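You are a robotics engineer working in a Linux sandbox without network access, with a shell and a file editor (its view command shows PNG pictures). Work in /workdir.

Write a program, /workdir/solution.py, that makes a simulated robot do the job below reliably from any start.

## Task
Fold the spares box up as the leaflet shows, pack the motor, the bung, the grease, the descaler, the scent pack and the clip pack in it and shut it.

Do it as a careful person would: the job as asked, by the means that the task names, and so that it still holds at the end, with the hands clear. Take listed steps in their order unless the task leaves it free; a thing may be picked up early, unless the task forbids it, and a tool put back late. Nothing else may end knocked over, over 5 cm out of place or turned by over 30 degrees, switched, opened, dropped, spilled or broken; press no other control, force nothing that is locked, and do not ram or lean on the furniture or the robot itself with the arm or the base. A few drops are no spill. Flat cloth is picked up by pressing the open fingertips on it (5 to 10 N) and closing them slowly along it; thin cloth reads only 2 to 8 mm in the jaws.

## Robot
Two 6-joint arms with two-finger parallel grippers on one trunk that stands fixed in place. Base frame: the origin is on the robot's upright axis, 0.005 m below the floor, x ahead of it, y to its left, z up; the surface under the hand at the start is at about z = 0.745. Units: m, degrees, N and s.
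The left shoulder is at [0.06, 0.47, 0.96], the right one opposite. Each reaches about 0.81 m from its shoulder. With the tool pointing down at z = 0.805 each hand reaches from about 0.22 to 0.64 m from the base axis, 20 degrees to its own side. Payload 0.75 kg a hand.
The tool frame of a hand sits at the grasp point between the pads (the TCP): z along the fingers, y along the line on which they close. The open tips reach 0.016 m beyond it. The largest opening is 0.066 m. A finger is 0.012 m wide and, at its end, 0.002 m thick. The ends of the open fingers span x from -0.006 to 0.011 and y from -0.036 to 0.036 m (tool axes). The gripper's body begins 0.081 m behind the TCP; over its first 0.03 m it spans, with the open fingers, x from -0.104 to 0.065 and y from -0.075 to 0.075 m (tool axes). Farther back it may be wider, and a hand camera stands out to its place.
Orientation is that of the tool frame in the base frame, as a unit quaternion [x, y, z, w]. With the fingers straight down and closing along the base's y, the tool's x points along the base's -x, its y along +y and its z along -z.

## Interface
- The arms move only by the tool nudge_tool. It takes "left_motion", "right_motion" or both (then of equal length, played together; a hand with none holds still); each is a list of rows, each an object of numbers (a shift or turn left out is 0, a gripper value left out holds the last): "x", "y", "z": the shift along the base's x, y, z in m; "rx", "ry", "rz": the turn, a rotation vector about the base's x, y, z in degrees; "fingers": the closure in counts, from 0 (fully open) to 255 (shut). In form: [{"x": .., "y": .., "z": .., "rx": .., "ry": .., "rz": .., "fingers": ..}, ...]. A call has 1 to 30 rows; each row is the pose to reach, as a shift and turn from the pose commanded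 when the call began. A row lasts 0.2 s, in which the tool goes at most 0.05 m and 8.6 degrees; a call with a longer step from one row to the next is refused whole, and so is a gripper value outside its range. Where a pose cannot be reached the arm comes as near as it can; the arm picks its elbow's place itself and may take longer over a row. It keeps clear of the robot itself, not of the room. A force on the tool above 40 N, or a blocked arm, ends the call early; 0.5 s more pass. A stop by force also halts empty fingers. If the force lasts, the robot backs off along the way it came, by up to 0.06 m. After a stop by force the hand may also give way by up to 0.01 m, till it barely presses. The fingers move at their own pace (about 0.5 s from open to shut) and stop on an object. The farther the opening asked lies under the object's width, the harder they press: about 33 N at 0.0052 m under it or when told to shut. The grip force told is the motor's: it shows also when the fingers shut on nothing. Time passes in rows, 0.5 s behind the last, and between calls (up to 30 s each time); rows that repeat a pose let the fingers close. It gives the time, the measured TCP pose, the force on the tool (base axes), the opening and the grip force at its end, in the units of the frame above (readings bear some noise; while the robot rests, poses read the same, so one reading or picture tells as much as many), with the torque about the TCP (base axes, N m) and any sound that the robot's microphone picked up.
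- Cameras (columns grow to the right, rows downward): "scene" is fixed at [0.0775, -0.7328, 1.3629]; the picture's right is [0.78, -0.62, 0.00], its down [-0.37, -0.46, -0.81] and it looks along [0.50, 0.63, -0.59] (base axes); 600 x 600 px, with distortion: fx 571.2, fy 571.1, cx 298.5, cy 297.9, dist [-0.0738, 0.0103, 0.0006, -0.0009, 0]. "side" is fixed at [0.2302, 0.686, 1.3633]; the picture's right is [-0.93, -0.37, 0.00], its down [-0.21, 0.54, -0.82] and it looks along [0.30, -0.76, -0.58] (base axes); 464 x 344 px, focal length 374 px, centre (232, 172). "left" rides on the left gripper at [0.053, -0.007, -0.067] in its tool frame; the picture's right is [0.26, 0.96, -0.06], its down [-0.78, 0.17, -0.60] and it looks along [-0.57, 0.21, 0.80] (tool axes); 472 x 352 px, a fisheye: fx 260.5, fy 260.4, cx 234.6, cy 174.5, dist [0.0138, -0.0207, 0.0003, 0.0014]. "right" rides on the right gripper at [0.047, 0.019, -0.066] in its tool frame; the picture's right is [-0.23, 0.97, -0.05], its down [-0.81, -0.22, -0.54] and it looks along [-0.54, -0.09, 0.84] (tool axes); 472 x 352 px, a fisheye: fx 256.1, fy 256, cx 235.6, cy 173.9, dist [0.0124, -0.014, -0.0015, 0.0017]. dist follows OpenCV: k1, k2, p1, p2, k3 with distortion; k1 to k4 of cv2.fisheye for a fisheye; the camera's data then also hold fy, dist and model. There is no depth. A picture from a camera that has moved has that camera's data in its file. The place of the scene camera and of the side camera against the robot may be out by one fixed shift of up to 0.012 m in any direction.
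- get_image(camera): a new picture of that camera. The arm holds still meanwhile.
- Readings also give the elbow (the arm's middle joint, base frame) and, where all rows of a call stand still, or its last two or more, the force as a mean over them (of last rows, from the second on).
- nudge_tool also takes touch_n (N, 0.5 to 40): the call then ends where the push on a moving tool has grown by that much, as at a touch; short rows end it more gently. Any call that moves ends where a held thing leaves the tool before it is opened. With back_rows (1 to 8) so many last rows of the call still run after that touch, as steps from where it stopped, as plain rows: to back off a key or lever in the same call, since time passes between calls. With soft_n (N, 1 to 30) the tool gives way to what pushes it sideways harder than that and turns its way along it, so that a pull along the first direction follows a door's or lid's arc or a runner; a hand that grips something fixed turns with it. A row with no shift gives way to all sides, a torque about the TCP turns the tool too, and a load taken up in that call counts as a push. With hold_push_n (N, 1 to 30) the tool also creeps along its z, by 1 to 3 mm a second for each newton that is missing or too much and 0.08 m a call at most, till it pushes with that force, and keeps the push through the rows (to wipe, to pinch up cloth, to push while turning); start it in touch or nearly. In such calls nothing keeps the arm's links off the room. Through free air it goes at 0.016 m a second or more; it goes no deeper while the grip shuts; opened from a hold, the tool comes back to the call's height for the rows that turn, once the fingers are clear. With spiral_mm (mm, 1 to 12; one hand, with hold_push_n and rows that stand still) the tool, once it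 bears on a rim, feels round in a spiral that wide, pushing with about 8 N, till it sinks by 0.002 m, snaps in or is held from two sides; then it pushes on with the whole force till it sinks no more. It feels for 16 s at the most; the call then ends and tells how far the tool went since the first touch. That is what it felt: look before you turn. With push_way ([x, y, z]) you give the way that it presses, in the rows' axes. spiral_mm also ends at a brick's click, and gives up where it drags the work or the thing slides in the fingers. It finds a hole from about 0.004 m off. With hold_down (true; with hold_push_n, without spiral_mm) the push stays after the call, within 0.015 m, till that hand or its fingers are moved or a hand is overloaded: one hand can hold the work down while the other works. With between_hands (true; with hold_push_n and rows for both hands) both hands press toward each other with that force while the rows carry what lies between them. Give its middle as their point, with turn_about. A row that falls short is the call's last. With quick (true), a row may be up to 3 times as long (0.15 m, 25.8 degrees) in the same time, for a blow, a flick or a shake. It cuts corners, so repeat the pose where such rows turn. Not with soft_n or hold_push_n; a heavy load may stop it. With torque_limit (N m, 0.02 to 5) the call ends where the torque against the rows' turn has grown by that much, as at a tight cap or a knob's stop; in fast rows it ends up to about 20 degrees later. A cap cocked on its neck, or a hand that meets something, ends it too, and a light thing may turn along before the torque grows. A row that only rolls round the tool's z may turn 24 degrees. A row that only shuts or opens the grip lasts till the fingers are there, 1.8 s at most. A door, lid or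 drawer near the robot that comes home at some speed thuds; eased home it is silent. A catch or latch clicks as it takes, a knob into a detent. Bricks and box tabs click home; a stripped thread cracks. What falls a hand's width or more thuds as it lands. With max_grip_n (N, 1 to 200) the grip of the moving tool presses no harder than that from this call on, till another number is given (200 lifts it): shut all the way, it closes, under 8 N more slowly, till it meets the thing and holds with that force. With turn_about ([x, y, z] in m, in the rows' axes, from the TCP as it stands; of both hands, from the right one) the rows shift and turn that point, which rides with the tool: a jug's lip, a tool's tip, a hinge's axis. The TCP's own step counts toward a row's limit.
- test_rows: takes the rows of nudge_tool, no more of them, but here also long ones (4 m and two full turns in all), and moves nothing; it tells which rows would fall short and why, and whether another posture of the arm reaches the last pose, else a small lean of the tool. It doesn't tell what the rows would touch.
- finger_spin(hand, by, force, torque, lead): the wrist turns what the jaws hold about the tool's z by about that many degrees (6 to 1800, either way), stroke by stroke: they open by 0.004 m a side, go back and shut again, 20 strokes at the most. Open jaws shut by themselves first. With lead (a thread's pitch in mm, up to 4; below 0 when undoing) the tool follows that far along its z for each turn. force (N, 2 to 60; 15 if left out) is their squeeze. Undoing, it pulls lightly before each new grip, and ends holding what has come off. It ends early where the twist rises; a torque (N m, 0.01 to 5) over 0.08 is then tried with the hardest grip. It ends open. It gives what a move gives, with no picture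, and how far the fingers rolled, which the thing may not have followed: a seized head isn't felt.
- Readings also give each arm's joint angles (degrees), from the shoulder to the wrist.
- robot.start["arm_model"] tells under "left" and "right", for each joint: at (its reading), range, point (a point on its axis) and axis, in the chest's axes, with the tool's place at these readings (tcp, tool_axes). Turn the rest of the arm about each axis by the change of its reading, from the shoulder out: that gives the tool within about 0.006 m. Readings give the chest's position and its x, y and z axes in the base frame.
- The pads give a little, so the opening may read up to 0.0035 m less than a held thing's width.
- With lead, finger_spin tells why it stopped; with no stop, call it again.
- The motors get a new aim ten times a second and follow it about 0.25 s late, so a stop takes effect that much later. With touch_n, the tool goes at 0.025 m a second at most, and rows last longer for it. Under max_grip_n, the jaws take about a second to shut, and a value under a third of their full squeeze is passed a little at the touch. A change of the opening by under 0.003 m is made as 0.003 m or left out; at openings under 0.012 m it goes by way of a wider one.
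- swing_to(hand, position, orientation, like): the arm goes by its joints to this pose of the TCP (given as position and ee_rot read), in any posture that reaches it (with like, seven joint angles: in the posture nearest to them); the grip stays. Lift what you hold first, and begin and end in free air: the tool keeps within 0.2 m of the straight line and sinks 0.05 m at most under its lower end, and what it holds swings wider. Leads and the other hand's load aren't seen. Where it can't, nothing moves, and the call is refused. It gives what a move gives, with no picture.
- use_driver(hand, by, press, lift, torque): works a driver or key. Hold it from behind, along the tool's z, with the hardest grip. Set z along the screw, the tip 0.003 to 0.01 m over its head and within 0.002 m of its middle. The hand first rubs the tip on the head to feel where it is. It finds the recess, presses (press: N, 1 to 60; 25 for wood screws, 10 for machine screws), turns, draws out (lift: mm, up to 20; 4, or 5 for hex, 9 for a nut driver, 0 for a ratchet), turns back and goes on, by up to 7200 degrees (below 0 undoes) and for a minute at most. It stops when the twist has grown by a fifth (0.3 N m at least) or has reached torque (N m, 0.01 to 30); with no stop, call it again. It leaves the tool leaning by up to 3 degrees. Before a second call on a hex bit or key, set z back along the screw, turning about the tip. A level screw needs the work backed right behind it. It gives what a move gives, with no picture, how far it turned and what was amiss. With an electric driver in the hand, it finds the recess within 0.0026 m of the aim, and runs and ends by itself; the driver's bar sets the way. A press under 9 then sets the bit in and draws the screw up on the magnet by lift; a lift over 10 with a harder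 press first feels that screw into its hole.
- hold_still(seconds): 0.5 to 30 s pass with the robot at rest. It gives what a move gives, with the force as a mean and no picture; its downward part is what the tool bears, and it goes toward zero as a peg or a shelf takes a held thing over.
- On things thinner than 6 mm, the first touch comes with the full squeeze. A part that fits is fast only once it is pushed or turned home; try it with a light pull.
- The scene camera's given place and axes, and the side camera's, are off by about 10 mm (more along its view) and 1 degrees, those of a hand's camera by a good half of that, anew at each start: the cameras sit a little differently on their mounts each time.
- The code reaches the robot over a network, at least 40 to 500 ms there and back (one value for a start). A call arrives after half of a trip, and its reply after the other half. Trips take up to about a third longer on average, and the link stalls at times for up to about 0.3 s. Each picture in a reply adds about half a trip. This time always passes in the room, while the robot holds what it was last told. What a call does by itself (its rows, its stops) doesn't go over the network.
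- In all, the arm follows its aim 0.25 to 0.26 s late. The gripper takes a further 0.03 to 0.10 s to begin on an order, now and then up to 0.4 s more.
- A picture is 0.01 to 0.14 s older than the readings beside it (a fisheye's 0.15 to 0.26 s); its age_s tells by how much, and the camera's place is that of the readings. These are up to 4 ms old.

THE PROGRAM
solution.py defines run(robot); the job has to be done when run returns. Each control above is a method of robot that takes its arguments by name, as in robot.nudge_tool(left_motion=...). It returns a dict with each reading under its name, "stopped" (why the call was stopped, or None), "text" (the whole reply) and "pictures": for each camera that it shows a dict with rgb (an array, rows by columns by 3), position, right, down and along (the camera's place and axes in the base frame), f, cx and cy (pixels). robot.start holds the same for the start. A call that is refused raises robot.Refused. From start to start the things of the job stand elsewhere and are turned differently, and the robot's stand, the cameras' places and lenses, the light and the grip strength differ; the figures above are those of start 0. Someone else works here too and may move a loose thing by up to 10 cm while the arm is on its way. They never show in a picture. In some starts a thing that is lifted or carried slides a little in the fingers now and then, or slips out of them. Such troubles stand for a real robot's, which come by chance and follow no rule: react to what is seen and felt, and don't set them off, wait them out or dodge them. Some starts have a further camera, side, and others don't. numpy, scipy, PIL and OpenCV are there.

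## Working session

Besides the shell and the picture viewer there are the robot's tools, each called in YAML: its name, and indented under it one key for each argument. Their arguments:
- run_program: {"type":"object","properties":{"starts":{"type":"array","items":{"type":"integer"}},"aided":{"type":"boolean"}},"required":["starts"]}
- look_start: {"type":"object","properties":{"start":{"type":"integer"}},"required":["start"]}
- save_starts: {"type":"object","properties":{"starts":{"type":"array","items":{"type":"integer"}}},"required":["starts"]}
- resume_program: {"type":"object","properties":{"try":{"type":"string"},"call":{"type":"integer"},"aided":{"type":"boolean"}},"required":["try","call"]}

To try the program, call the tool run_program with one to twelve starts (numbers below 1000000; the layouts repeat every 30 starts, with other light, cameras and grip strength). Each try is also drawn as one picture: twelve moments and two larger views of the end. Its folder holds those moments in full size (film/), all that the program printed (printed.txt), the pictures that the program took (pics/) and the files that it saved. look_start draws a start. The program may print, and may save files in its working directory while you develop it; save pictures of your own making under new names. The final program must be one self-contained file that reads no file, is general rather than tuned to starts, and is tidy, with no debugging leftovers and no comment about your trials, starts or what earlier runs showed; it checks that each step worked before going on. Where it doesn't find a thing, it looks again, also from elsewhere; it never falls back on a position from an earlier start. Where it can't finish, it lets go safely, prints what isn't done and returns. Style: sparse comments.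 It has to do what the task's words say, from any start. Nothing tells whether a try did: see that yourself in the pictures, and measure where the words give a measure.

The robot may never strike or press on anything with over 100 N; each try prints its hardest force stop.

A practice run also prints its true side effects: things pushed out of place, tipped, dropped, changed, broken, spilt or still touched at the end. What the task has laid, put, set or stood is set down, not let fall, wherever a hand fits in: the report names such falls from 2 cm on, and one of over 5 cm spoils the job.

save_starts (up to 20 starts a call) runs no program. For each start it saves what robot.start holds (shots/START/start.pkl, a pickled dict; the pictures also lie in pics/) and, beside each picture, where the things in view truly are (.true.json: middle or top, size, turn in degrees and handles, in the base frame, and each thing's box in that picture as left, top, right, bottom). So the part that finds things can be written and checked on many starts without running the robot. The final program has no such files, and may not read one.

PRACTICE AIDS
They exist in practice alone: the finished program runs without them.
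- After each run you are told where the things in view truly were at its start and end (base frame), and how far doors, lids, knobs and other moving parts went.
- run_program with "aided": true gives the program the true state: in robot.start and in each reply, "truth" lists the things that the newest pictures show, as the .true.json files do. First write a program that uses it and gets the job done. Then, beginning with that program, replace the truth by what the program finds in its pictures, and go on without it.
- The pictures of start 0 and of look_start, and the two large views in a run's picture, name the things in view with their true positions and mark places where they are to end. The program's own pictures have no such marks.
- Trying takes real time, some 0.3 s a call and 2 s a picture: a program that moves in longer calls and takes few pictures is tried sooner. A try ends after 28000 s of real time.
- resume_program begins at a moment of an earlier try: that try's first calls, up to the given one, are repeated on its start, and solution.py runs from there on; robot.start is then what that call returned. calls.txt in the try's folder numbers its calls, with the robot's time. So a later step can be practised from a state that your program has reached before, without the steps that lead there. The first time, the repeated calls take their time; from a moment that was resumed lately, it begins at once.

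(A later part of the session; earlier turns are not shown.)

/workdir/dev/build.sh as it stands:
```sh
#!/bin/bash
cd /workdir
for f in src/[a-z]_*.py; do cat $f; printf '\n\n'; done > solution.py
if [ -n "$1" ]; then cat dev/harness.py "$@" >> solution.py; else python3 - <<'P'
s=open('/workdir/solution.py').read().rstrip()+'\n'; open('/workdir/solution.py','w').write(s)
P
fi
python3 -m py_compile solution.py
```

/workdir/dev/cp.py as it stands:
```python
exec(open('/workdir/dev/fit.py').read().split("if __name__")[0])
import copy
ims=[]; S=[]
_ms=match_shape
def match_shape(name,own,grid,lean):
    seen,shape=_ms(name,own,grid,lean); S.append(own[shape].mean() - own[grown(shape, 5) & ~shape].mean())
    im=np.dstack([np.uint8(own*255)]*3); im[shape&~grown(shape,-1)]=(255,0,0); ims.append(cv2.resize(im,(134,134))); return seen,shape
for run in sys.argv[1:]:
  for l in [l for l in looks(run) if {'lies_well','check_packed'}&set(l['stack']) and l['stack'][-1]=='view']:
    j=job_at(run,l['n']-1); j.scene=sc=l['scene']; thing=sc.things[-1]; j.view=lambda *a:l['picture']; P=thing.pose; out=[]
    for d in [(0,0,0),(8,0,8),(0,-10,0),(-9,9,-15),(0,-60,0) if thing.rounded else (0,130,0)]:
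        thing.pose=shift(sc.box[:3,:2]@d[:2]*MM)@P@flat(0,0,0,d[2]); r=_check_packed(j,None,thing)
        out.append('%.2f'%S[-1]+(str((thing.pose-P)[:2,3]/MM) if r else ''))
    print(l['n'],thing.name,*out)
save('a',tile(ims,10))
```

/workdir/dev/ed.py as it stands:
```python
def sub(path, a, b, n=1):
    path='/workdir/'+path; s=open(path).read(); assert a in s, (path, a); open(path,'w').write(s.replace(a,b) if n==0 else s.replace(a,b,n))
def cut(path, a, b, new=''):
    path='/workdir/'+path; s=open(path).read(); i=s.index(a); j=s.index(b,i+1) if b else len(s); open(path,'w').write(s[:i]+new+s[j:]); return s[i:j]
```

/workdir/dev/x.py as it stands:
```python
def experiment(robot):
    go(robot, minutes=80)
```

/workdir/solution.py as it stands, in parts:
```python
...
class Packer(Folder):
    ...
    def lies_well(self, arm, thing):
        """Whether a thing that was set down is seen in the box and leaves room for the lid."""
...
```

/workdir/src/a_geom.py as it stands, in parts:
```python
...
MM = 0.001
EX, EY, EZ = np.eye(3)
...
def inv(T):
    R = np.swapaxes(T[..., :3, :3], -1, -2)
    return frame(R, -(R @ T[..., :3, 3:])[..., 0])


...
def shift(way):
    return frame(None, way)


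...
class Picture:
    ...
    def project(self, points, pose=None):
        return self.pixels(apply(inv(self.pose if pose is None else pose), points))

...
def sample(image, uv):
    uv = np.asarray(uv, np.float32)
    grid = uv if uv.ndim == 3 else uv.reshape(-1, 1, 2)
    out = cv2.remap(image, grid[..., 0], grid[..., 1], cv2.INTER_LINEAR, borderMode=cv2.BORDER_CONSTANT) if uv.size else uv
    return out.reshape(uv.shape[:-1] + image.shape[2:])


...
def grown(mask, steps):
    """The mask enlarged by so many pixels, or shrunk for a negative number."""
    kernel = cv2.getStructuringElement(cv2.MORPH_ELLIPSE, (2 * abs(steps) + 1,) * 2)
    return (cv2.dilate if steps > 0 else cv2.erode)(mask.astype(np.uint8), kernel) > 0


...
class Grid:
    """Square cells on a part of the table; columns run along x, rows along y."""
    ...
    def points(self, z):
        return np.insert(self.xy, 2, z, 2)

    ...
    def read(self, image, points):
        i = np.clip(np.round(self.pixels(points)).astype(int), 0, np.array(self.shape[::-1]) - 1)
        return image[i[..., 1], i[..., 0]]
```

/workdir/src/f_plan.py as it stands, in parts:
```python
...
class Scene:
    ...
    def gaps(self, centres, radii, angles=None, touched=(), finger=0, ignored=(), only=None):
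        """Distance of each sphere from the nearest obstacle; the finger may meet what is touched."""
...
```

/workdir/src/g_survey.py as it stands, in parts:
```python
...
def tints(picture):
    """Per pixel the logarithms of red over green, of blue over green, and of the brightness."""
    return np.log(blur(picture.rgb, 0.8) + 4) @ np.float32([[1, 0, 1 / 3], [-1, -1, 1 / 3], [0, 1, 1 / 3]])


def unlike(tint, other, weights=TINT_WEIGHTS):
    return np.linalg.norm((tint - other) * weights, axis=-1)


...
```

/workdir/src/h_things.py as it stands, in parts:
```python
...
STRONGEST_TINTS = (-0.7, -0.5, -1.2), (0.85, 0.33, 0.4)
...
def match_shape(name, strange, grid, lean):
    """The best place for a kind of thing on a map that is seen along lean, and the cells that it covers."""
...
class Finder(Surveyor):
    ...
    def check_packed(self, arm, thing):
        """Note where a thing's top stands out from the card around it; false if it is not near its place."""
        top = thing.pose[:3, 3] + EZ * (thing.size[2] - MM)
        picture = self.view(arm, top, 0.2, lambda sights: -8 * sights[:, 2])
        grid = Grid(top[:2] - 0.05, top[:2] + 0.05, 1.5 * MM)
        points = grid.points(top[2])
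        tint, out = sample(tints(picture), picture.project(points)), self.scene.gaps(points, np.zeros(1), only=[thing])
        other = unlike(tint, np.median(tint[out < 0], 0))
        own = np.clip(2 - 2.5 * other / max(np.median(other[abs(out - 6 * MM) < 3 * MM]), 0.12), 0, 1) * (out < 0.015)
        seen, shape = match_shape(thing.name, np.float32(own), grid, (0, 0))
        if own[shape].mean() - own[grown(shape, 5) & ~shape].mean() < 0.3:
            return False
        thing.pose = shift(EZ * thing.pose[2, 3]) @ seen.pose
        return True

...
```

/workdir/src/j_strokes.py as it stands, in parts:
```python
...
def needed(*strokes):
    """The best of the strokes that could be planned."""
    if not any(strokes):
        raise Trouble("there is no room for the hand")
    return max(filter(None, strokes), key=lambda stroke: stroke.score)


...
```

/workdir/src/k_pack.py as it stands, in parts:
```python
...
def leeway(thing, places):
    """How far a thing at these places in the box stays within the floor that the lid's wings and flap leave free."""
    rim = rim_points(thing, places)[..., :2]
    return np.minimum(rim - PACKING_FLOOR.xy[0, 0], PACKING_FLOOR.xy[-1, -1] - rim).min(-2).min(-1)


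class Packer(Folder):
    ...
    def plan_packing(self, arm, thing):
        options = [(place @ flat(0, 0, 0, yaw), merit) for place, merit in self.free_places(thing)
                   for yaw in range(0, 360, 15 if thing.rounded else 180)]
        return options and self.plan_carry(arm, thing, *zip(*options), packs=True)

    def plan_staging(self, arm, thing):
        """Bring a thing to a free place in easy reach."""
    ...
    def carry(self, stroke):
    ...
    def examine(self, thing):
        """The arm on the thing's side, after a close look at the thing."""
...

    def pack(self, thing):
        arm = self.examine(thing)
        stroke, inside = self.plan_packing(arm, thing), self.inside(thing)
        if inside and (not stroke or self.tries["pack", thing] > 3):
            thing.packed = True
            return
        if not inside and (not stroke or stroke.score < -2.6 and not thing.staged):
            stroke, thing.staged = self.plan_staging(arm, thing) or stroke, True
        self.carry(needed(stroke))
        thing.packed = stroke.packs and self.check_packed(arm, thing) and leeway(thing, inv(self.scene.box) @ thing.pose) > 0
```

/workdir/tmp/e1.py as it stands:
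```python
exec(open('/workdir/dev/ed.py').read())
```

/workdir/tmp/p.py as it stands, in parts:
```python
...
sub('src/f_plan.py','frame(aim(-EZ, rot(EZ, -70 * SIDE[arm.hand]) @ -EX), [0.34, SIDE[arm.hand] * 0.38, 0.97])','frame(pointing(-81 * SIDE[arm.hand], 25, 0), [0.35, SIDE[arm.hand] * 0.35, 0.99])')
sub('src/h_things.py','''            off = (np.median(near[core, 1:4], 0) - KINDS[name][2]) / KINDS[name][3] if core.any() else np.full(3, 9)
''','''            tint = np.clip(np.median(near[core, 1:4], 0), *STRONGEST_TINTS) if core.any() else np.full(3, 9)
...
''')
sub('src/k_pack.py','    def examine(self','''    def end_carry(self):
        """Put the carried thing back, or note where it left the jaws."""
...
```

View /workdir/tmp/a.png

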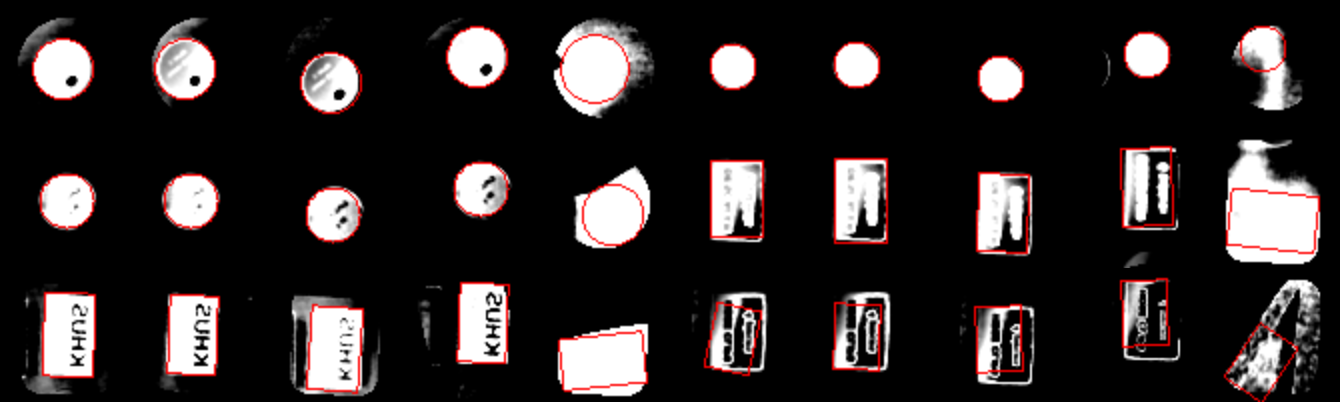

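```bash
cd /workdir && python3 - <<'E'
exec(open('dev/ed.py').read())
cut('src/h_things.py','''        grid = Grid(top[:2] - 0.05''','''        thing.pose = shift(EZ * thing.pose[2, 3])''','''        grid = Grid(top[:2] - 0.055, top[:2] + 0.055, 1.5 * MM)
        tint = np.clip(sample(tints(picture), picture.project(grid.points(top[2]))) - arm.card, *STRONGEST_TINTS)
        out = self.scene.gaps(grid.points(top[2]), np.zeros(1), only=[thing])
        other = unlike(tint, np.median(tint[out < 0], 0))
        own = np.clip(2 - 2.5 * other / max(np.median(other[abs(out - 7 * MM) < 3 * MM]), 0.15), 0, 1)
        seen, shape = match_shape(thing.name, np.float32(own * (out < 0.015)), grid, (0, 0))
        if own[shape].mean() - own[grown(shape, 5) & ~shape].mean() < 0.35:
            return False
''')
s=open('dev/cp.py').read()
s=s.replace("S.append(own[shape].mean()","own=sys._getframe(1).f_locals['own']; S.append(own[shape].mean()")
open('dev/cp.py','w').write(s)
E
OMP_NUM_THREADS=1 python3 dev/cp.py 084_start103
```

```text
Traceback (most recent call last):
  File "/workdir/dev/cp.py", line 12, in <module>
    thing.pose=shift(sc.box[:3,:2]@d[:2]*MM)@P@flat(0,0,0,d[2]); r=_check_packed(j,None,thing)
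                                                                   ~~~~~~~~~~~~~^^^^^^^^^^^^^^
  File "/workdir/src/h_things.py", line 139, in check_packed
    tint = np.clip(sample(tints(picture), picture.project(grid.points(top[2]))) - arm.card, *STRONGEST_TINTS)
                                                                                  ^^^^^^^^
AttributeError: 'NoneType' object has no attribute 'card'
```

View /workdir/tmp/a.png

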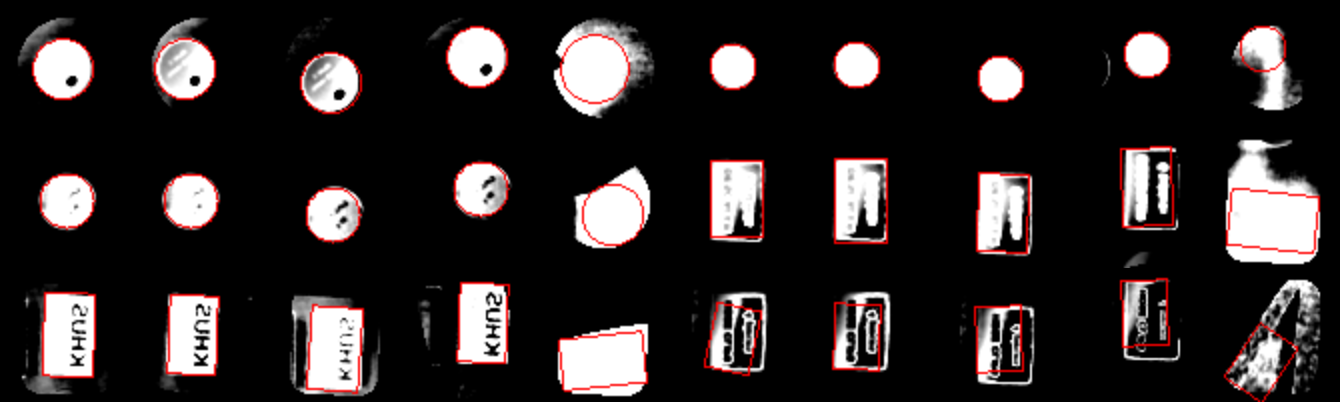

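```bash
cd /workdir && sed -i "s/_check_packed(j,None,thing)/_check_packed(j,l['picture'].arm,thing)/" dev/cp.py && OMP_NUM_THREADS=1 python3 dev/cp.py 084_start103
```

```text
427 motor 0.84[-4.   0.5] 0.68[-5.   0.8] 0.75[-3.6  1. ] 0.85[-4.3  0.2] 0.16
446 bung 0.91[-4. -1.] 0.92[-3.5 -0.7] 0.91[-3.6 -0.5] 0.90[-2.8 -1.3] 0.29
467 grease 0.90[-1.   0.5] 0.92[-0.5 -0.7] 0.85[-0.6 -0.5] 0.81[-1.3 -1.3] 0.17
487 descaler 0.90[ 0.5 -1. ] 0.90[-0.5 -0.7] 0.90[-0.6 -0.5] 0.52[-1.3 -2.8] 0.04
510 scent pack 0.79[0.5 0.5] 0.82[ 1.  -0.7] 0.70[ 0.9 -0.5] 0.82[0.2 0.2] 0.17
531 clip pack 0.72[ 2.  -2.5] 0.67[ 2.5 -2.2] 0.72[ 2.4 -2. ] 0.23 0.35
```

View /workdir/tmp/a.png

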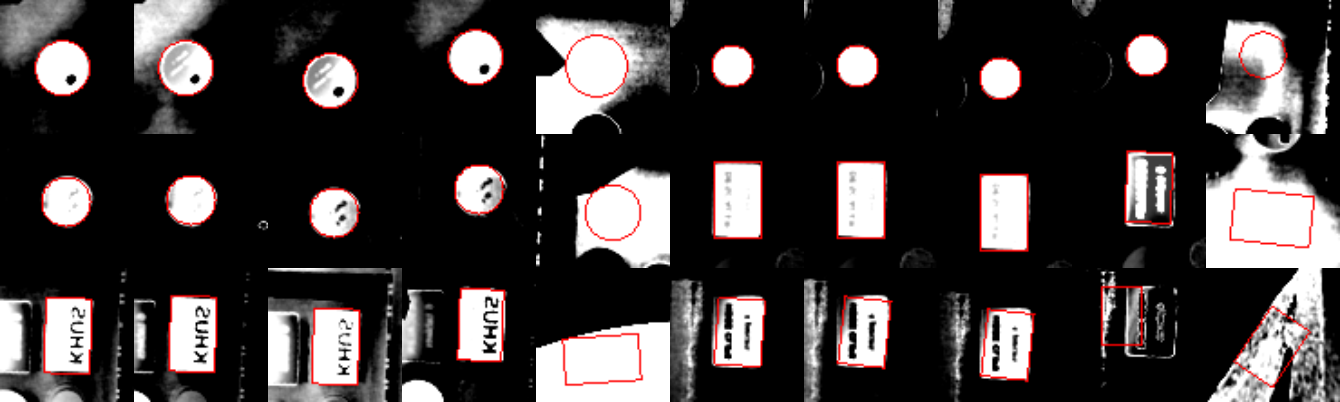

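```bash
cd /workdir && python3 - <<'E'
exec(open('dev/ed.py').read())
sub('src/h_things.py','np.median(tint[out < 0], 0)','np.median(tint[grown(out < 0, -5)], 0)')
cut('src/k_pack.py','    def pack(self, thing):',None,'''    def lies_well(self, thing):
        return leeway(thing, inv(self.scene.box) @ thing.pose) > -2 * MM

    def pack(self, thing):
        arm = self.examine(thing)
        stroke, inside = self.plan_packing(arm, thing), self.inside(thing)
        if inside and (not stroke or self.tries["pack", thing] > 3):
            thing.packed = True
            return
        if not inside and (not stroke or stroke.score < -2.6 and not thing.staged):
            stroke, thing.staged = self.plan_staging(arm, thing) or stroke, True
        self.carry(needed(stroke))
        thing.packed = stroke.packs and self.check_packed(arm, thing) and self.lies_well(thing)
''')
E
OMP_NUM_THREADS=1 python3 dev/cp.py 084_start103; nproc; for l in 0 7 13 21 24 29; do (OMP_NUM_THREADS=1 python3 dev/dry.py $l > tmp/dry$l.txt 2>&1 &) ; done; sleep 200; cut -c1-600 tmp/dry{0,7,13,21,24,29}.txt
```

```text
427 motor 0.84[-4.   0.5] 0.75[-5.   0.8] 0.82[-3.6  1. ] 0.83[-4.3  0.2] 0.21
446 bung 0.91[-4. -1.] 0.92[-3.5 -0.7] 0.91[-3.6 -0.5] 0.90[-2.8 -1.3] 0.30
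467 grease 0.90[-1.   0.5] 0.88[-0.5  0.8] 0.92[-0.6 -0.5] 0.87[-1.3 -1.3] 0.18
487 descaler 0.91[ 0.5 -1. ] 0.87[-0.5 -0.7] 0.90[-0.6 -0.5] 0.91[ 0.2 -1.3] 0.05
510 scent pack 0.80[0.5 0.5] 0.83[ 1.  -0.7] 0.72[ 0.9 -0.5] 0.81[0.2 0.2] 0.17
531 clip pack 0.72[ 0.5 -2.5] 0.64[ 2.5 -2.2] 0.69[ 0.9 -2. ] 0.32 0.31
2
== 0 x400/400 miss 6: packmotor L-2.0; packscentpack L-2.2; | 59 s cpu, 1288 s sim
== 7 x400/400 miss 7: | 59 s cpu, 1286 s sim
== 13 x400/400 miss 6: packscentpack R-2.0; | 58 s cpu, 1249 s sim
== 21 x420/400 miss 1: packscentpack R-2.6; | 61 s cpu, 1341 s sim
== 24 x400/400 miss 6: | 60 s cpu, 1298 s sim
== 29 x400/400 miss 3: | 60 s cpu, 1283 s sim
```

```bash
cd /workdir && rm -rf src_old8 && cp -r src src_old8 && dev/build.sh dev/trace.py dev/x.py
```

```text
(no output)
```

run_program:
  starts: [105,106,107,108,109,110,111,112]

```text
start 105: the program ran to its end; ended at 1900 s after 646 calls; force stops 0; side effects: none; picture: runs/085_start105/film.png
truly, at the start (base frame, m): spares box middle [0.409, 0.004, 0.735], turned -25.0 degrees; motor middle [0.589, -0.252, 0.748], turned -157.0 degrees; spares box inside top [0.41, 0.006, 0.736], turned -25.0 degrees; bung middle [0.483, -0.326, 0.744], turned -107.0 degrees; grease middle [0.654, 0.224, 0.745], turned -37.0 degrees; descaler middle [0.447, 0.389, 0.744], turned 99.0 degrees; scent pack middle [0.515, 0.473, 0.746], turned -172.0 degrees; clip pack middle [0.318, -0.458, 0.742], turned 29.0 degrees; spares box left back ear middle [0.349, 0.151, 0.735], turned to 0.0 degrees (shut 90.0, open 0.0); spares box inner wall middle [0.339, -0.145, 0.735], turned to -0.0 degrees (shut 90.0, open 0.0); spares box wall top middle [0.351, -0.119, 0.735], turned to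 -0.0 degrees (shut 90.0, open 0.0); spares box back wall middle [0.455, 0.101, 0.735], turned to -0.0 degrees (shut 90.0, open 0.0); spares box front wall middle [0.363, -0.093, 0.735], turned to -0.0 degrees (shut 90.0, open 0.0); spares box left lid wing middle [0.404, 0.242, 0.735], turned to 0.0 degrees (shut 90.0, open 0.0); spares box right front ear middle [0.469, -0.143, 0.735], turned to -0.0 degrees (shut 90.0, open 0.0); spares box lid middle [0.499, 0.193, 0.735], turned to 0.0 degrees (shut 90.0, open 0.0)
truly, at the end (base frame, m): spares box middle [0.403, 0.005, 0.735], turned 1.0 degrees; motor middle [0.409, 0.048, 0.751], turned -66.0 degrees; spares box inside top [0.403, 0.006, 0.736], turned 1.0 degrees; bung middle [0.459, 0.04, 0.747], turned 42.0 degrees; grease middle [0.354, 0.034, 0.748], turned 174.0 degrees; descaler middle [0.407, -0.016, 0.747], turned 93.0 degrees; scent pack middle [0.458, -0.014, 0.749], turned -88.0 degrees; clip pack middle [0.355, -0.022, 0.745], turned 91.0 degrees; spares box wall top middle [0.405, -0.074, 0.786], turned to 80.0 degrees (shut 90.0, open 0.0); spares box back wall middle [0.402, 0.087, 0.76], turned to 87.5 degrees (shut 90.0, open 0.0); spares box left back ear middle [0.339, 0.082, 0.761], turned to 89.6 degrees (shut 90.0, open 0.0); spares box left front ear middle [0.342, -0.075, 0.761], turned to 89.6 degrees (shut 90.0, open 0.0); spares box front wall middle [0.405, -0.077, 0.76], turned to 89.5 degrees (shut 90.0, open 0.0); spares box inner wall middle [0.405, -0.07, 0.762], turned to 99.0 degrees (shut 90.0, open 0.0); spares box lid flap middle [0.404, -0.065, 0.766], turned to 87.7 degrees (shut 90.0, open 0.0); spares box right back ear middle [0.465, 0.084, 0.761], turned to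 89.4 degrees (shut 90.0, open 0.0)
truly, parts that move: spares box left back ear turns from 90 (shut) to 0 (open) degrees: 0 at the start, -30.2 to 164.1 on the way, 89.6 at the end; spares box inner wall turns from 90 (shut) to 0 (open) degrees: -0 at the start, -0 to 108.4 on the way, 99 at the end; spares box wall top turns from 90 (shut) to 0 (open) degrees: -0 at the start, -0 to 97.7 on the way, 80 at the end; spares box back wall turns from 90 (shut) to 0 (open) degrees: -0 at the start, -0 to 90.5 on the way, 87.5 at the end; spares box front wall turns from 90 (shut) to 0 (open) degrees: -0 at the start, -1.9 to 90.6 on the way, 89.5 at the end; spares box left lid wing turns from 90 (shut) to 0 (open) degrees: 0 at the start, 0 to 156.6 on the way, 89 at the end; spares box right front ear turns from 90 (shut) to 0 (open) degrees: -0 at the start, -18 to 153.8 on the way, 89.6 at the end; spares box lid turns from 90 (shut) to 0 (open) degrees: 0 at the start, -1.5 to 92.1 on the way, 91.9 at the end
While making room: the descaler is not where it was
DONE
end call 646 sim 1899.6
real time 2402

start 106: the program ran to its end; ended at 2064 s after 763 calls; force stops 0; side effects: none; picture: runs/085_start106/film.png
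truly, at the start (base frame, m): spares box middle [0.354, 0.079, 0.734], turned -12.0 degrees; motor middle [0.562, 0.438, 0.747], turned 141.0 degrees; spares box inside top [0.354, 0.081, 0.735], turned -12.0 degrees; bung middle [0.403, -0.223, 0.743], turned -148.0 degrees; grease middle [0.581, 0.317, 0.743], turned -135.0 degrees; descaler middle [0.299, -0.186, 0.744], turned -169.0 degrees; scent pack middle [0.301, 0.476, 0.744], turned 167.0 degrees; clip pack middle [0.515, -0.169, 0.741], turned 87.0 degrees; spares box wall top middle [0.326, -0.054, 0.734], turned to -0.0 degrees (shut 90.0, open 0.0); spares box front wall middle [0.332, -0.026, 0.734], turned to -0.0 degrees (shut 90.0, open 0.0); spares box inner wall middle [0.32, -0.082, 0.734], turned to -0.0 degrees (shut 90.0, open 0.0); spares box lid middle [0.396, 0.284, 0.734], turned to 0.0 degrees (shut 90.0, open 0.0); spares box right front ear middle [0.447, -0.05, 0.734], turned to -0.0 degrees (shut 90.0, open 0.0); spares box left lid wing middle [0.293, 0.309, 0.734], turned to 0.0 degrees (shut 90.0, open 0.0); spares box lid flap middle [0.416, 0.379, 0.734], turned to 0.0 degrees (shut 90.0, open 0.0); spares box left front ear middle [0.217, -0.002, 0.734], turned to -0.0 degrees (shut 90.0, open 0.0)
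truly, at the end (base frame, m): spares box middle [0.4, 0.01, 0.734], turned 1.0 degrees; motor middle [0.405, 0.059, 0.75], turned -39.0 degrees; spares box inside top [0.4, 0.012, 0.735], turned 1.0 degrees; bung middle [0.458, 0.036, 0.746], turned -154.0 degrees; grease middle [0.345, 0.043, 0.746], turned 173.0 degrees; descaler middle [0.408, -0.015, 0.747], turned 90.0 degrees; scent pack middle [0.456, -0.019, 0.747], turned -90.0 degrees; clip pack middle [0.352, -0.019, 0.744], turned -90.0 degrees; spares box back wall middle [0.4, 0.093, 0.759], turned to 87.5 degrees (shut 90.0, open 0.0); spares box left back ear middle [0.337, 0.088, 0.759], turned to 89.4 degrees (shut 90.0, open 0.0); spares box wall top middle [0.401, -0.068, 0.785], turned to 87.9 degrees (shut 90.0, open 0.0); spares box right back ear middle [0.463, 0.089, 0.759], turned to 89.4 degrees (shut 90.0, open 0.0); spares box left front ear middle [0.339, -0.069, 0.759], turned to 89.6 degrees (shut 90.0, open 0.0); spares box front wall middle [0.401, -0.072, 0.759], turned to 89.4 degrees (shut 90.0, open 0.0); spares box inner wall middle [0.401, -0.064, 0.76], turned to 91.3 degrees (shut 90.0, open 0.0); spares box lid flap middle [0.401, -0.06, 0.764], turned to 87.5 degrees (shut 90.0, open 0.0)
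truly, parts that move: spares box wall top turns from 90 (shut) to 0 (open) degrees: -0 at the start, -0 to 97.6 on the way, 87.9 at the end; spares box front wall turns from 90 (shut) to 0 (open) degrees: -0 at the start, -2.4 to 90.6 on the way, 89.4 at the end; spares box inner wall turns from 90 (shut) to 0 (open) degrees: -0 at the start, -0 to 109.3 on the way, 91.3 at the end; spares box lid turns from 90 (shut) to 0 (open) degrees: 0 at the start, -1.8 to 92.2 on the way, 92.2 at the end; spares box right front ear turns from 90 (shut) to 0 (open) degrees: -0 at the start, -16.4 to 155.1 on the way, 89.6 at the end; spares box left lid wing turns from 90 (shut) to 0 (open) degrees: 0 at the start, 0 to 160.9 on the way, 91.7 at the end; spares box lid flap turns from 90 (shut) to 0 (open) degrees: 0 at the start, 0 to 133.4 on the way, 87.5 at the end; spares box left front ear turns from 90 (shut) to 0 (open) degrees: -0 at the start, -27.9 to 154.2 on the way, 89.6 at the end
While making room: the bung is not where it was
DONE
end call 763 sim 2063.9
real time 2556

start 107: the program ran to its end; ended at 2210 s after 807 calls; force stops 0; side effects: none; picture: runs/085_start107/film.png
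truly, at the start (base frame, m): spares box middle [0.458, 0.097, 0.738], turned 38.0 degrees; motor middle [0.495, -0.351, 0.751], turned 63.0 degrees; spares box inside top [0.456, 0.098, 0.74], turned 38.0 degrees; bung middle [0.446, -0.181, 0.748], turned 46.0 degrees; grease middle [0.367, 0.47, 0.748], turned -110.0 degrees; descaler middle [0.585, -0.243, 0.748], turned 173.0 degrees; scent pack middle [0.562, 0.349, 0.749], turned -69.0 degrees; clip pack middle [0.599, 0.493, 0.747], turned 132.0 degrees; spares box left front ear middle [0.432, -0.06, 0.738], turned to -0.0 degrees (shut 90.0, open 0.0); spares box lid middle [0.328, 0.261, 0.738], turned to -0.0 degrees (shut 90.0, open 0.0); spares box left side middle [0.366, 0.024, 0.738], turned to 0.0 degrees (shut 90.0, open 0.0); spares box right lid wing middle [0.41, 0.33, 0.738], turned to 0.0 degrees (shut 90.0, open 0.0); spares box lid flap middle [0.268, 0.338, 0.738], turned to 0.0 degrees (shut 90.0, open 0.0); spares box back wall middle [0.391, 0.181, 0.738], turned to -0.0 degrees (shut 90.0, open 0.0); spares box left lid wing middle [0.242, 0.198, 0.738], turned to 0.0 degrees (shut 90.0, open 0.0); spares box right back ear middle [0.483, 0.253, 0.738], turned to 0.0 degrees (shut 90.0, open 0.0)
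truly, at the end (base frame, m): spares box middle [0.4, 0.009, 0.738], turned 3.0 degrees; motor middle [0.405, 0.059, 0.754], turned -9.0 degrees; spares box inside top [0.4, 0.011, 0.74], turned 3.0 degrees; bung middle [0.455, 0.037, 0.751], turned -14.0 degrees; grease middle [0.348, 0.046, 0.751], turned -151.0 degrees; descaler middle [0.403, -0.004, 0.751], turned -88.0 degrees; scent pack middle [0.448, -0.012, 0.752], turned -86.0 degrees; clip pack middle [0.351, -0.016, 0.75], turned 93.0 degrees; spares box back wall middle [0.395, 0.092, 0.764], turned to 87.5 degrees (shut 90.0, open 0.0); spares box wall top middle [0.404, -0.069, 0.79], turned to 86.6 degrees (shut 90.0, open 0.0); spares box left back ear middle [0.332, 0.084, 0.764], turned to 89.9 degrees (shut 90.0, open 0.0); spares box left front ear middle [0.342, -0.073, 0.764], turned to 89.6 degrees (shut 90.0, open 0.0); spares box right back ear middle [0.458, 0.091, 0.764], turned to 90.0 degrees (shut 90.0, open 0.0); spares box front wall middle [0.405, -0.072, 0.764], turned to 89.4 degrees (shut 90.0, open 0.0); spares box inner wall middle [0.404, -0.065, 0.765], turned to 92.5 degrees (shut 90.0, open 0.0); spares box lid flap middle [0.404, -0.061, 0.769], turned to 87.5 degrees (shut 90.0, open 0.0)
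truly, parts that move: spares box left front ear turns from 90 (shut) to 0 (open) degrees: -0 at the start, -27.9 to 154.3 on the way, 89.6 at the end; spares box lid turns from 90 (shut) to 0 (open) degrees: -0 at the start, -2 to 92.4 on the way, 92.1 at the end; spares box left side turns from 90 (shut) to 0 (open) degrees: 0 at the start, 0 to 146.8 on the way, 89.5 at the end; spares box right lid wing turns from 90 (shut) to 0 (open) degrees: 0 at the start, -0.1 to 162 on the way, 92.4 at the end; spares box lid flap turns from 90 (shut) to 0 (open) degrees: 0 at the start, 0 to 134.4 on the way, 87.5 at the end; spares box back wall turns from 90 (shut) to 0 (open) degrees: -0 at the start, -0.1 to 90.6 on the way, 87.5 at the end; spares box left lid wing turns from 90 (shut) to 0 (open) degrees: 0 at the start, 0 to 163.8 on the way, 93.2 at the end; spares box right back ear turns from 90 (shut) to 0 (open) degrees: 0 at the start, -13.7 to 163.7 on the way, 90 at the end
DONE
end call 807 sim 2210.2
real time 2715

start 108: the program ran to its end; ended at 1922 s after 700 calls; force stops 0; side effects: none; picture: runs/085_start108/film.png
truly, at the start (base frame, m): spares box middle [0.441, -0.017, 0.741], turned 20.0 degrees; motor middle [0.632, 0.287, 0.755], turned 75.0 degrees; spares box inside top [0.44, -0.015, 0.742], turned 20.0 degrees; bung middle [0.366, -0.313, 0.75], turned 79.0 degrees; grease middle [0.292, -0.258, 0.751], turned 152.0 degrees; descaler middle [0.466, -0.32, 0.75], turned -159.0 degrees; scent pack middle [0.588, 0.232, 0.753], turned 146.0 degrees; clip pack middle [0.531, 0.356, 0.748], turned -155.0 degrees; spares box left front ear middle [0.368, -0.158, 0.741], turned to -0.0 degrees (shut 90.0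, open 0.0); spares box wall top middle [0.488, -0.145, 0.741], turned to -0.0 degrees (shut 90.0, open 0.0); spares box front wall middle [0.478, -0.118, 0.741], turned to -0.0 degrees (shut 90.0, open 0.0); spares box inner wall middle [0.498, -0.171, 0.741], turned to -0.0 degrees (shut 90.0, open 0.0); spares box left side middle [0.331, -0.058, 0.741], turned to 0.0 degrees (shut 90.0, open 0.0); spares box left lid wing middle [0.267, 0.145, 0.741], turned to 0.0 degrees (shut 90.0, open 0.0); spares box left back ear middle [0.294, 0.043, 0.741], turned to 0.0 degrees (shut 90.0, open 0.0); spares box right front ear middle [0.588, -0.077, 0.741], turned to -0.0 degrees (shut 90.0, open 0.0)
truly, at the end (base frame, m): spares box middle [0.396, 0.01, 0.741], turned 0.0 degrees; motor middle [0.407, 0.059, 0.758], turned -44.0 degrees; spares box inside top [0.396, 0.012, 0.742], turned 0.0 degrees; bung middle [0.448, 0.019, 0.753], turned -145.0 degrees; grease middle [0.349, 0.052, 0.754], turned 160.0 degrees; descaler middle [0.401, -0.015, 0.753], turned -89.0 degrees; scent pack middle [0.349, -0.01, 0.756], turned -90.0 degrees; clip pack middle [0.348, -0.005, 0.778], turned 91.0 degrees; spares box back wall middle [0.396, 0.093, 0.767], turned to 87.5 degrees (shut 90.0, open 0.0); spares box left back ear middle [0.333, 0.088, 0.767], turned to 90.0 degrees (shut 90.0, open 0.0); spares box wall top middle [0.397, -0.068, 0.792], turned to 88.4 degrees (shut 90.0, open 0.0); spares box right back ear middle [0.459, 0.089, 0.767], turned to 90.0 degrees (shut 90.0, open 0.0); spares box left front ear middle [0.334, -0.069, 0.767], turned to 89.6 degrees (shut 90.0, open 0.0); spares box front wall middle [0.397, -0.072, 0.767], turned to 89.4 degrees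 (shut 90.0, open 0.0); spares box lid flap middle [0.397, -0.06, 0.773], turned to 88.0 degrees (shut 90.0, open 0.0); spares box inner wall middle [0.397, -0.064, 0.767], turned to 90.8 degrees (shut 90.0, open 0.0)
truly, parts that move: spares box left front ear turns from 90 (shut) to 0 (open) degrees: -0 at the start, -12.2 to 154 on the way, 89.6 at the end; spares box wall top turns from 90 (shut) to 0 (open) degrees: -0 at the start, -0 to 97.4 on the way, 88.4 at the end; spares box front wall turns from 90 (shut) to 0 (open) degrees: -0 at the start, -2.3 to 90.7 on the way, 89.4 at the end; spares box inner wall turns from 90 (shut) to 0 (open) degrees: -0 at the start, -0 to 110.2 on the way, 90.8 at the end; spares box left side turns from 90 (shut) to 0 (open) degrees: 0 at the start, 0 to 139.9 on the way, 89.2 at the end; spares box left lid wing turns from 90 (shut) to 0 (open) degrees: 0 at the start, 0 to 158.6 on the way, 88.8 at the end; spares box left back ear turns from 90 (shut) to 0 (open) degrees: 0 at the start, -11 to 164.6 on the way, 90 at the end; spares box right front ear turns from 90 (shut) to 0 (open) degrees: -0 at the start, -14.8 to 154.7 on the way, 89.6 at the end
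DONE
end call 700 sim 1921.4
real time 2477

start 109: the program ran to its end; ended at 2089 s after 668 calls; force stops 0; side effects: none; picture: runs/085_start109/film.png
truly, at the start (base frame, m): spares box middle [0.371, -0.072, 0.743], turned -9.0 degrees; motor middle [0.529, -0.314, 0.757], turned 163.0 degrees; spares box inside top [0.372, -0.07, 0.745], turned -9.0 degrees; bung middle [0.34, 0.4, 0.753], turned 88.0 degrees; grease middle [0.457, -0.361, 0.754], turned -32.0 degrees; descaler middle [0.475, 0.403, 0.752], turned 28.0 degrees; scent pack middle [0.296, -0.384, 0.756], turned -167.0 degrees; clip pack middle [0.683, 0.281, 0.75], turned 32.0 degrees; spares box front wall middle [0.354, -0.178, 0.743], turned to -0.0 degrees (shut 90.0, open 0.0); spares box wall top middle [0.349, -0.206, 0.743], turned to -0.0 degrees (shut 90.0, open 0.0); spares box inner wall middle [0.345, -0.234, 0.743], turned to -0.0 degrees (shut 90.0, open 0.0); spares box left front ear middle [0.238, -0.159, 0.743], turned to -0.0 degrees (shut 90.0, open 0.0); spares box left side middle [0.256, -0.053, 0.743], turned to 0.0 degrees (shut 90.0, open 0.0); spares box left back ear middle [0.273, 0.053, 0.743], turned to 0.0 degrees (shut 90.0, open 0.0); spares box left lid wing middle [0.301, 0.155, 0.743], turned to 0.0 degrees (shut 90.0, open 0.0); spares box right front ear middle [0.469, -0.197, 0.743], turned to -0.0 degrees (shut 90.0, open 0.0)
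truly, at the end (base frame, m): spares box middle [0.392, 0.017, 0.743], turned 4.0 degrees; motor middle [0.394, 0.062, 0.76], turned -60.0 degrees; spares box inside top [0.392, 0.019, 0.745], turned 4.0 degrees; bung middle [0.445, 0.061, 0.756], turned -140.0 degrees; grease middle [0.344, 0.035, 0.757], turned 105.0 degrees; descaler middle [0.396, 0.0, 0.755], turned 92.0 degrees; scent pack middle [0.449, -0.003, 0.759], turned 94.0 degrees; clip pack middle [0.344, -0.014, 0.753], turned 94.0 degrees; spares box back wall middle [0.386, 0.099, 0.769], turned to 87.6 degrees (shut 90.0, open 0.0); spares box left back ear middle [0.324, 0.091, 0.769], turned to 90.3 degrees (shut 90.0, open 0.0); spares box wall top middle [0.397, -0.061, 0.795], turned to 85.0 degrees (shut 90.0, open 0.0); spares box left front ear middle [0.335, -0.065, 0.769], turned to 89.6 degrees (shut 90.0, open 0.0); spares box front wall middle [0.397, -0.065, 0.769], turned to 89.5 degrees (shut 90.0, open 0.0); spares box inner wall middle [0.397, -0.058, 0.77], turned to 94.1 degrees (shut 90.0, open 0.0); spares box lid flap middle [0.396, -0.053, 0.775], turned to 87.8 degrees (shut 90.0, open 0.0); spares box right front ear middle [0.459, -0.057, 0.769], turned to 89.6 degrees (shut 90.0, open 0.0)
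truly, parts that move: spares box front wall turns from 90 (shut) to 0 (open) degrees: -0 at the start, -3.5 to 90.6 on the way, 89.5 at the end; spares box wall top turns from 90 (shut) to 0 (open) degrees: -0 at the start, -0 to 97.6 on the way, 85 at the end; spares box inner wall turns from 90 (shut) to 0 (open) degrees: -0 at the start, -0 to 110.3 on the way, 94.1 at the end; spares box left front ear turns from 90 (shut) to 0 (open) degrees: -0 at the start, -27.9 to 153.5 on the way, 89.6 at the end; spares box left side turns from 90 (shut) to 0 (open) degrees: 0 at the start, 0 to 146.8 on the way, 89.5 at the end; spares box left back ear turns from 90 (shut) to 0 (open) degrees: 0 at the start, -27.9 to 164.3 on the way, 90.3 at the end; spares box left lid wing turns from 90 (shut) to 0 (open) degrees: 0 at the start, 0 to 154.4 on the way, 88.4 at the end; spares box right front ear turns from 90 (shut) to 0 (open) degrees: -0 at the start, -17.4 to 153.7 on the way, 89.6 at the end
DONE
end call 668 sim 2089.0
real time 2550

start 110: the program ran to its end; ended at 1934 s after 685 calls; force stops 0; side effects: none; picture: runs/085_start110/film.png
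truly, at the start (base frame, m): spares box middle [0.4, -0.055, 0.744], turned 14.0 degrees; motor middle [0.709, 0.379, 0.758], turned -32.0 degrees; spares box inside top [0.4, -0.053, 0.746], turned 14.0 degrees; bung middle [0.594, -0.28, 0.754], turned 32.0 degrees; grease middle [0.309, -0.322, 0.755], turned 139.0 degrees; descaler middle [0.545, 0.246, 0.754], turned -72.0 degrees; scent pack middle [0.562, 0.419, 0.755], turned -151.0 degrees; clip pack middle [0.747, -0.381, 0.752], turned 0.0 degrees; spares box lid middle [0.348, 0.148, 0.744], turned to -0.0 degrees (shut 90.0, open 0.0); spares box right lid wing middle [0.45, 0.177, 0.744], turned to 0.0 degrees (shut 90.0, open 0.0); spares box lid flap middle [0.323, 0.242, 0.744], turned to 0.0 degrees (shut 90.0, open 0.0); spares box back wall middle [0.373, 0.049, 0.744], turned to -0.0 degrees (shut 90.0, open 0.0); spares box right back ear middle [0.487, 0.078, 0.744], turned to 0.0 degrees (shut 90.0, open 0.0); spares box left lid wing middle [0.244, 0.124, 0.744], turned to 0.0 degrees (shut 90.0, open 0.0); spares box left back ear middle [0.26, 0.019, 0.744], turned to 0.0 degrees (shut 90.0, open 0.0); spares box right side middle [0.514, -0.026, 0.744], turned to 0.0 degrees (shut 90.0, open 0.0)
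truly, at the end (base frame, m): spares box middle [0.408, 0.004, 0.744], turned 0.0 degrees; motor middle [0.415, 0.052, 0.761], turned -152.0 degrees; spares box inside top [0.408, 0.005, 0.746], turned 0.0 degrees; bung middle [0.462, 0.027, 0.757], turned 32.0 degrees; grease middle [0.361, 0.037, 0.758], turned -10.0 degrees; descaler middle [0.411, -0.017, 0.757], turned -88.0 degrees; scent pack middle [0.456, -0.022, 0.758], turned 91.0 degrees; clip pack middle [0.357, -0.025, 0.755], turned -90.0 degrees; spares box wall top middle [0.408, -0.075, 0.796], turned to 88.3 degrees (shut 90.0, open 0.0); spares box left back ear middle [0.344, 0.081, 0.77], turned to 90.4 degrees (shut 90.0, open 0.0); spares box back wall middle [0.407, 0.086, 0.77], turned to 87.6 degrees (shut 90.0, open 0.0); spares box left front ear middle [0.346, -0.075, 0.77], turned to 89.6 degrees (shut 90.0, open 0.0); spares box front wall middle [0.408, -0.078, 0.77], turned to 89.4 degrees (shut 90.0, open 0.0); spares box inner wall middle [0.408, -0.071, 0.771], turned to 90.9 degrees (shut 90.0, open 0.0); spares box lid flap middle [0.408, -0.067, 0.776], turned to 87.7 degrees (shut 90.0, open 0.0); spares box right back ear middle [0.47, 0.082, 0.77], turned to 90.5 degrees (shut 90.0, open 0.0)
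truly, parts that move: spares box lid turns from 90 (shut) to 0 (open) degrees: -0 at the start, -1.6 to 92.1 on the way, 92 at the end; spares box right lid wing turns from 90 (shut) to 0 (open) degrees: 0 at the start, -0.3 to 162.8 on the way, 92.6 at the end; spares box lid flap turns from 90 (shut) to 0 (open) degrees: 0 at the start, 0 to 134.1 on the way, 87.7 at the end; spares box back wall turns from 90 (shut) to 0 (open) degrees: -0 at the start, -0 to 90.5 on the way, 87.6 at the end; spares box right back ear turns from 90 (shut) to 0 (open) degrees: 0 at the start, -15.2 to 165.9 on the way, 90.5 at the end; spares box left lid wing turns from 90 (shut) to 0 (open) degrees: 0 at the start, 0 to 160 on the way, 91.4 at the end; spares box left back ear turns from 90 (shut) to 0 (open) degrees: 0 at the start, -21.3 to 163.6 on the way, 90.4 at the end; spares box right side turns from 90 (shut) to 0 (open) degrees: 0 at the start, 0 to 141.9 on the way, 89.1 at the end
DONE
end call 685 sim 1934.1
real time 2400

start 111: the program ran to its end; ended at 1886 s after 694 calls; force stops 1, the hardest at 40 N; side effects: none; picture: runs/085_start111/film.png
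truly, at the start (base frame, m): spares box middle [0.398, 0.012, 0.747], turned -2.0 degrees; motor middle [0.555, 0.48, 0.76], turned 17.0 degrees; spares box inside top [0.398, 0.013, 0.748], turned -2.0 degrees; bung middle [0.4, 0.423, 0.756], turned 64.0 degrees; grease middle [0.532, -0.232, 0.756], turned 166.0 degrees; descaler middle [0.581, 0.314, 0.757], turned 69.0 degrees; scent pack middle [0.711, -0.208, 0.758], turned 161.0 degrees; clip pack middle [0.424, -0.312, 0.754], turned -153.0 degrees; spares box front wall middle [0.393, -0.096, 0.747], turned to -0.0 degrees (shut 90.0, open 0.0); spares box wall top middle [0.392, -0.124, 0.747], turned to -0.0 degrees (shut 90.0, open 0.0); spares box left front ear middle [0.277, -0.091, 0.747], turned to -0.0 degrees (shut 90.0, open 0.0); spares box inner wall middle [0.391, -0.153, 0.747], turned to -0.0 degrees (shut 90.0, open 0.0); spares box left side middle [0.28, 0.016, 0.747], turned to -0.0 degrees (shut 90.0, open 0.0); spares box left back ear middle [0.285, 0.123, 0.747], turned to 0.0 degrees (shut 90.0, open 0.0); spares box left lid wing middle [0.299, 0.228, 0.747], turned to 0.0 degrees (shut 90.0, open 0.0); spares box back wall middle [0.402, 0.119, 0.747], turned to -0.0 degrees (shut 90.0, open 0.0)
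truly, at the end (base frame, m): spares box middle [0.401, 0.01, 0.747], turned 2.0 degrees; motor middle [0.405, 0.058, 0.763], turned 34.0 degrees; spares box inside top [0.401, 0.012, 0.748], turned 2.0 degrees; bung middle [0.454, 0.051, 0.759], turned -159.0 degrees; grease middle [0.35, 0.034, 0.759], turned -51.0 degrees; descaler middle [0.408, -0.003, 0.76], turned -87.0 degrees; scent pack middle [0.458, -0.01, 0.761], turned 92.0 degrees; clip pack middle [0.352, -0.015, 0.757], turned -88.0 degrees; spares box wall top middle [0.403, -0.068, 0.798], turned to 89.4 degrees (shut 90.0, open 0.0); spares box back wall middle [0.399, 0.093, 0.772], turned to 87.5 degrees (shut 90.0, open 0.0); spares box left back ear middle [0.336, 0.087, 0.773], turned to 89.4 degrees (shut 90.0, open 0.0); spares box left front ear middle [0.341, -0.07, 0.773], turned to 89.6 degrees (shut 90.0, open 0.0); spares box front wall middle [0.403, -0.072, 0.772], turned to 89.4 degrees (shut 90.0, open 0.0); spares box inner wall middle [0.403, -0.065, 0.773], turned to 89.8 degrees (shut 90.0, open 0.0); spares box lid flap middle [0.403, -0.06, 0.777], turned to 87.4 degrees (shut 90.0, open 0.0); spares box right back ear middle [0.462, 0.09, 0.773], turned to 89.4 degrees (shut 90.0, open 0.0)
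truly, parts that move: spares box front wall turns from 90 (shut) to 0 (open) degrees: -0 at the start, -4 to 90.5 on the way, 89.4 at the end; spares box wall top turns from 90 (shut) to 0 (open) degrees: -0 at the start, -0 to 97.7 on the way, 89.4 at the end; spares box left front ear turns from 90 (shut) to 0 (open) degrees: -0 at the start, -33.2 to 155.6 on the way, 89.6 at the end; spares box inner wall turns from 90 (shut) to 0 (open) degrees: -0 at the start, -0 to 110.8 on the way, 89.8 at the end; spares box left side turns from 90 (shut) to 0 (open) degrees: -0 at the start, -0 to 148 on the way, 89.4 at the end; spares box left back ear turns from 90 (shut) to 0 (open) degrees: 0 at the start, -32.4 to 164.4 on the way, 89.4 at the end; spares box left lid wing turns from 90 (shut) to 0 (open) degrees: 0 at the start, 0 to 158.3 on the way, 88.7 at the end; spares box back wall turns from 90 (shut) to 0 (open) degrees: -0 at the start, -0.2 to 90.5 on the way, 87.5 at the end
While placing the blank: stopped in row 4 (left hand): the force on the tool passed its limit at 40 N (the rea
DONE
end call 694 sim 1885.8
real time 2429

start 112: the program ran to its end; ended at 1855 s after 667 calls; force stops 0; side effects: none; picture: runs/085_start112/film.png
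truly, at the start (base frame, m): spares box middle [0.471, -0.054, 0.748], turned 5.0 degrees; motor middle [0.421, -0.365, 0.763], turned -4.0 degrees; spares box inside top [0.47, -0.052, 0.75], turned 5.0 degrees; bung middle [0.644, 0.286, 0.758], turned 156.0 degrees; grease middle [0.386, 0.301, 0.758], turned 112.0 degrees; descaler middle [0.598, -0.452, 0.757], turned 169.0 degrees; scent pack middle [0.534, 0.387, 0.76], turned -88.0 degrees; clip pack middle [0.597, -0.374, 0.755], turned -14.0 degrees; spares box left lid wing middle [0.345, 0.147, 0.748], turned to 0.0 degrees (shut 90.0, open 0.0); spares box left back ear middle [0.344, 0.041, 0.748], turned to 0.0 degrees (shut 90.0, open 0.0); spares box lid middle [0.451, 0.154, 0.748], turned to 0.0 degrees (shut 90.0, open 0.0); spares box back wall middle [0.461, 0.053, 0.748], turned to -0.0 degrees (shut 90.0, open 0.0); spares box lid flap middle [0.442, 0.251, 0.748], turned to 0.0 degrees (shut 90.0, open 0.0); spares box left side middle [0.354, -0.065, 0.748], turned to 0.0 degrees (shut 90.0, open 0.0); spares box left front ear middle [0.364, -0.172, 0.748], turned to -0.0 degrees (shut 90.0, open 0.0); spares box right lid wing middle [0.557, 0.167, 0.748], turned to 0.0 degrees (shut 90.0, open 0.0)
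truly, at the end (base frame, m): spares box middle [0.406, 0.002, 0.748], turned 3.0 degrees; motor middle [0.41, 0.049, 0.766], turned -90.0 degrees; spares box inside top [0.406, 0.003, 0.75], turned 3.0 degrees; bung middle [0.457, 0.043, 0.761], turned 159.0 degrees; grease middle [0.356, 0.031, 0.761], turned -165.0 degrees; descaler middle [0.409, -0.022, 0.76], turned -83.0 degrees; scent pack middle [0.461, -0.015, 0.763], turned -87.0 degrees; clip pack middle [0.358, -0.028, 0.758], turned 92.0 degrees; spares box back wall middle [0.401, 0.084, 0.774], turned to 87.5 degrees (shut 90.0, open 0.0); spares box wall top middle [0.41, -0.077, 0.799], turned to 87.8 degrees (shut 90.0, open 0.0); spares box left front ear middle [0.348, -0.08, 0.774], turned to 89.6 degrees (shut 90.0, open 0.0); spares box right back ear middle [0.465, 0.083, 0.774], turned to 89.9 degrees (shut 90.0, open 0.0); spares box front wall middle [0.41, -0.08, 0.774], turned to 89.4 degrees (shut 90.0, open 0.0); spares box inner wall middle [0.41, -0.073, 0.774], turned to 91.4 degrees (shut 90.0, open 0.0); spares box lid flap middle [0.41, -0.068, 0.779], turned to 87.6 degrees (shut 90.0, open 0.0); spares box right front ear middle [0.472, -0.073, 0.774], turned to 89.6 degrees (shut 90.0, open 0.0)
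truly, parts that move: spares box left lid wing turns from 90 (shut) to 0 (open) degrees: 0 at the start, 0 to 159.5 on the way, 91 at the end; spares box left back ear turns from 90 (shut) to 0 (open) degrees: 0 at the start, -27.9 to 164 on the way, 89.9 at the end; spares box lid turns from 90 (shut) to 0 (open) degrees: 0 at the start, -1.8 to 92.1 on the way, 92 at the end; spares box back wall turns from 90 (shut) to 0 (open) degrees: -0 at the start, -0.4 to 90.5 on the way, 87.5 at the end; spares box lid flap turns from 90 (shut) to 0 (open) degrees: 0 at the start, 0 to 134.1 on the way, 87.6 at the end; spares box left side turns from 90 (shut) to 0 (open) degrees: 0 at the start, 0 to 146.9 on the way, 89.5 at the end; spares box left front ear turns from 90 (shut) to 0 (open) degrees: -0 at the start, -28.4 to 154.6 on the way, 89.6 at the end; spares box right lid wing turns from 90 (shut) to 0 (open) degrees: 0 at the start, -0.5 to 157.3 on the way, 89.2 at the end
DONE
end call 667 sim 1854.6
real time 2429
```

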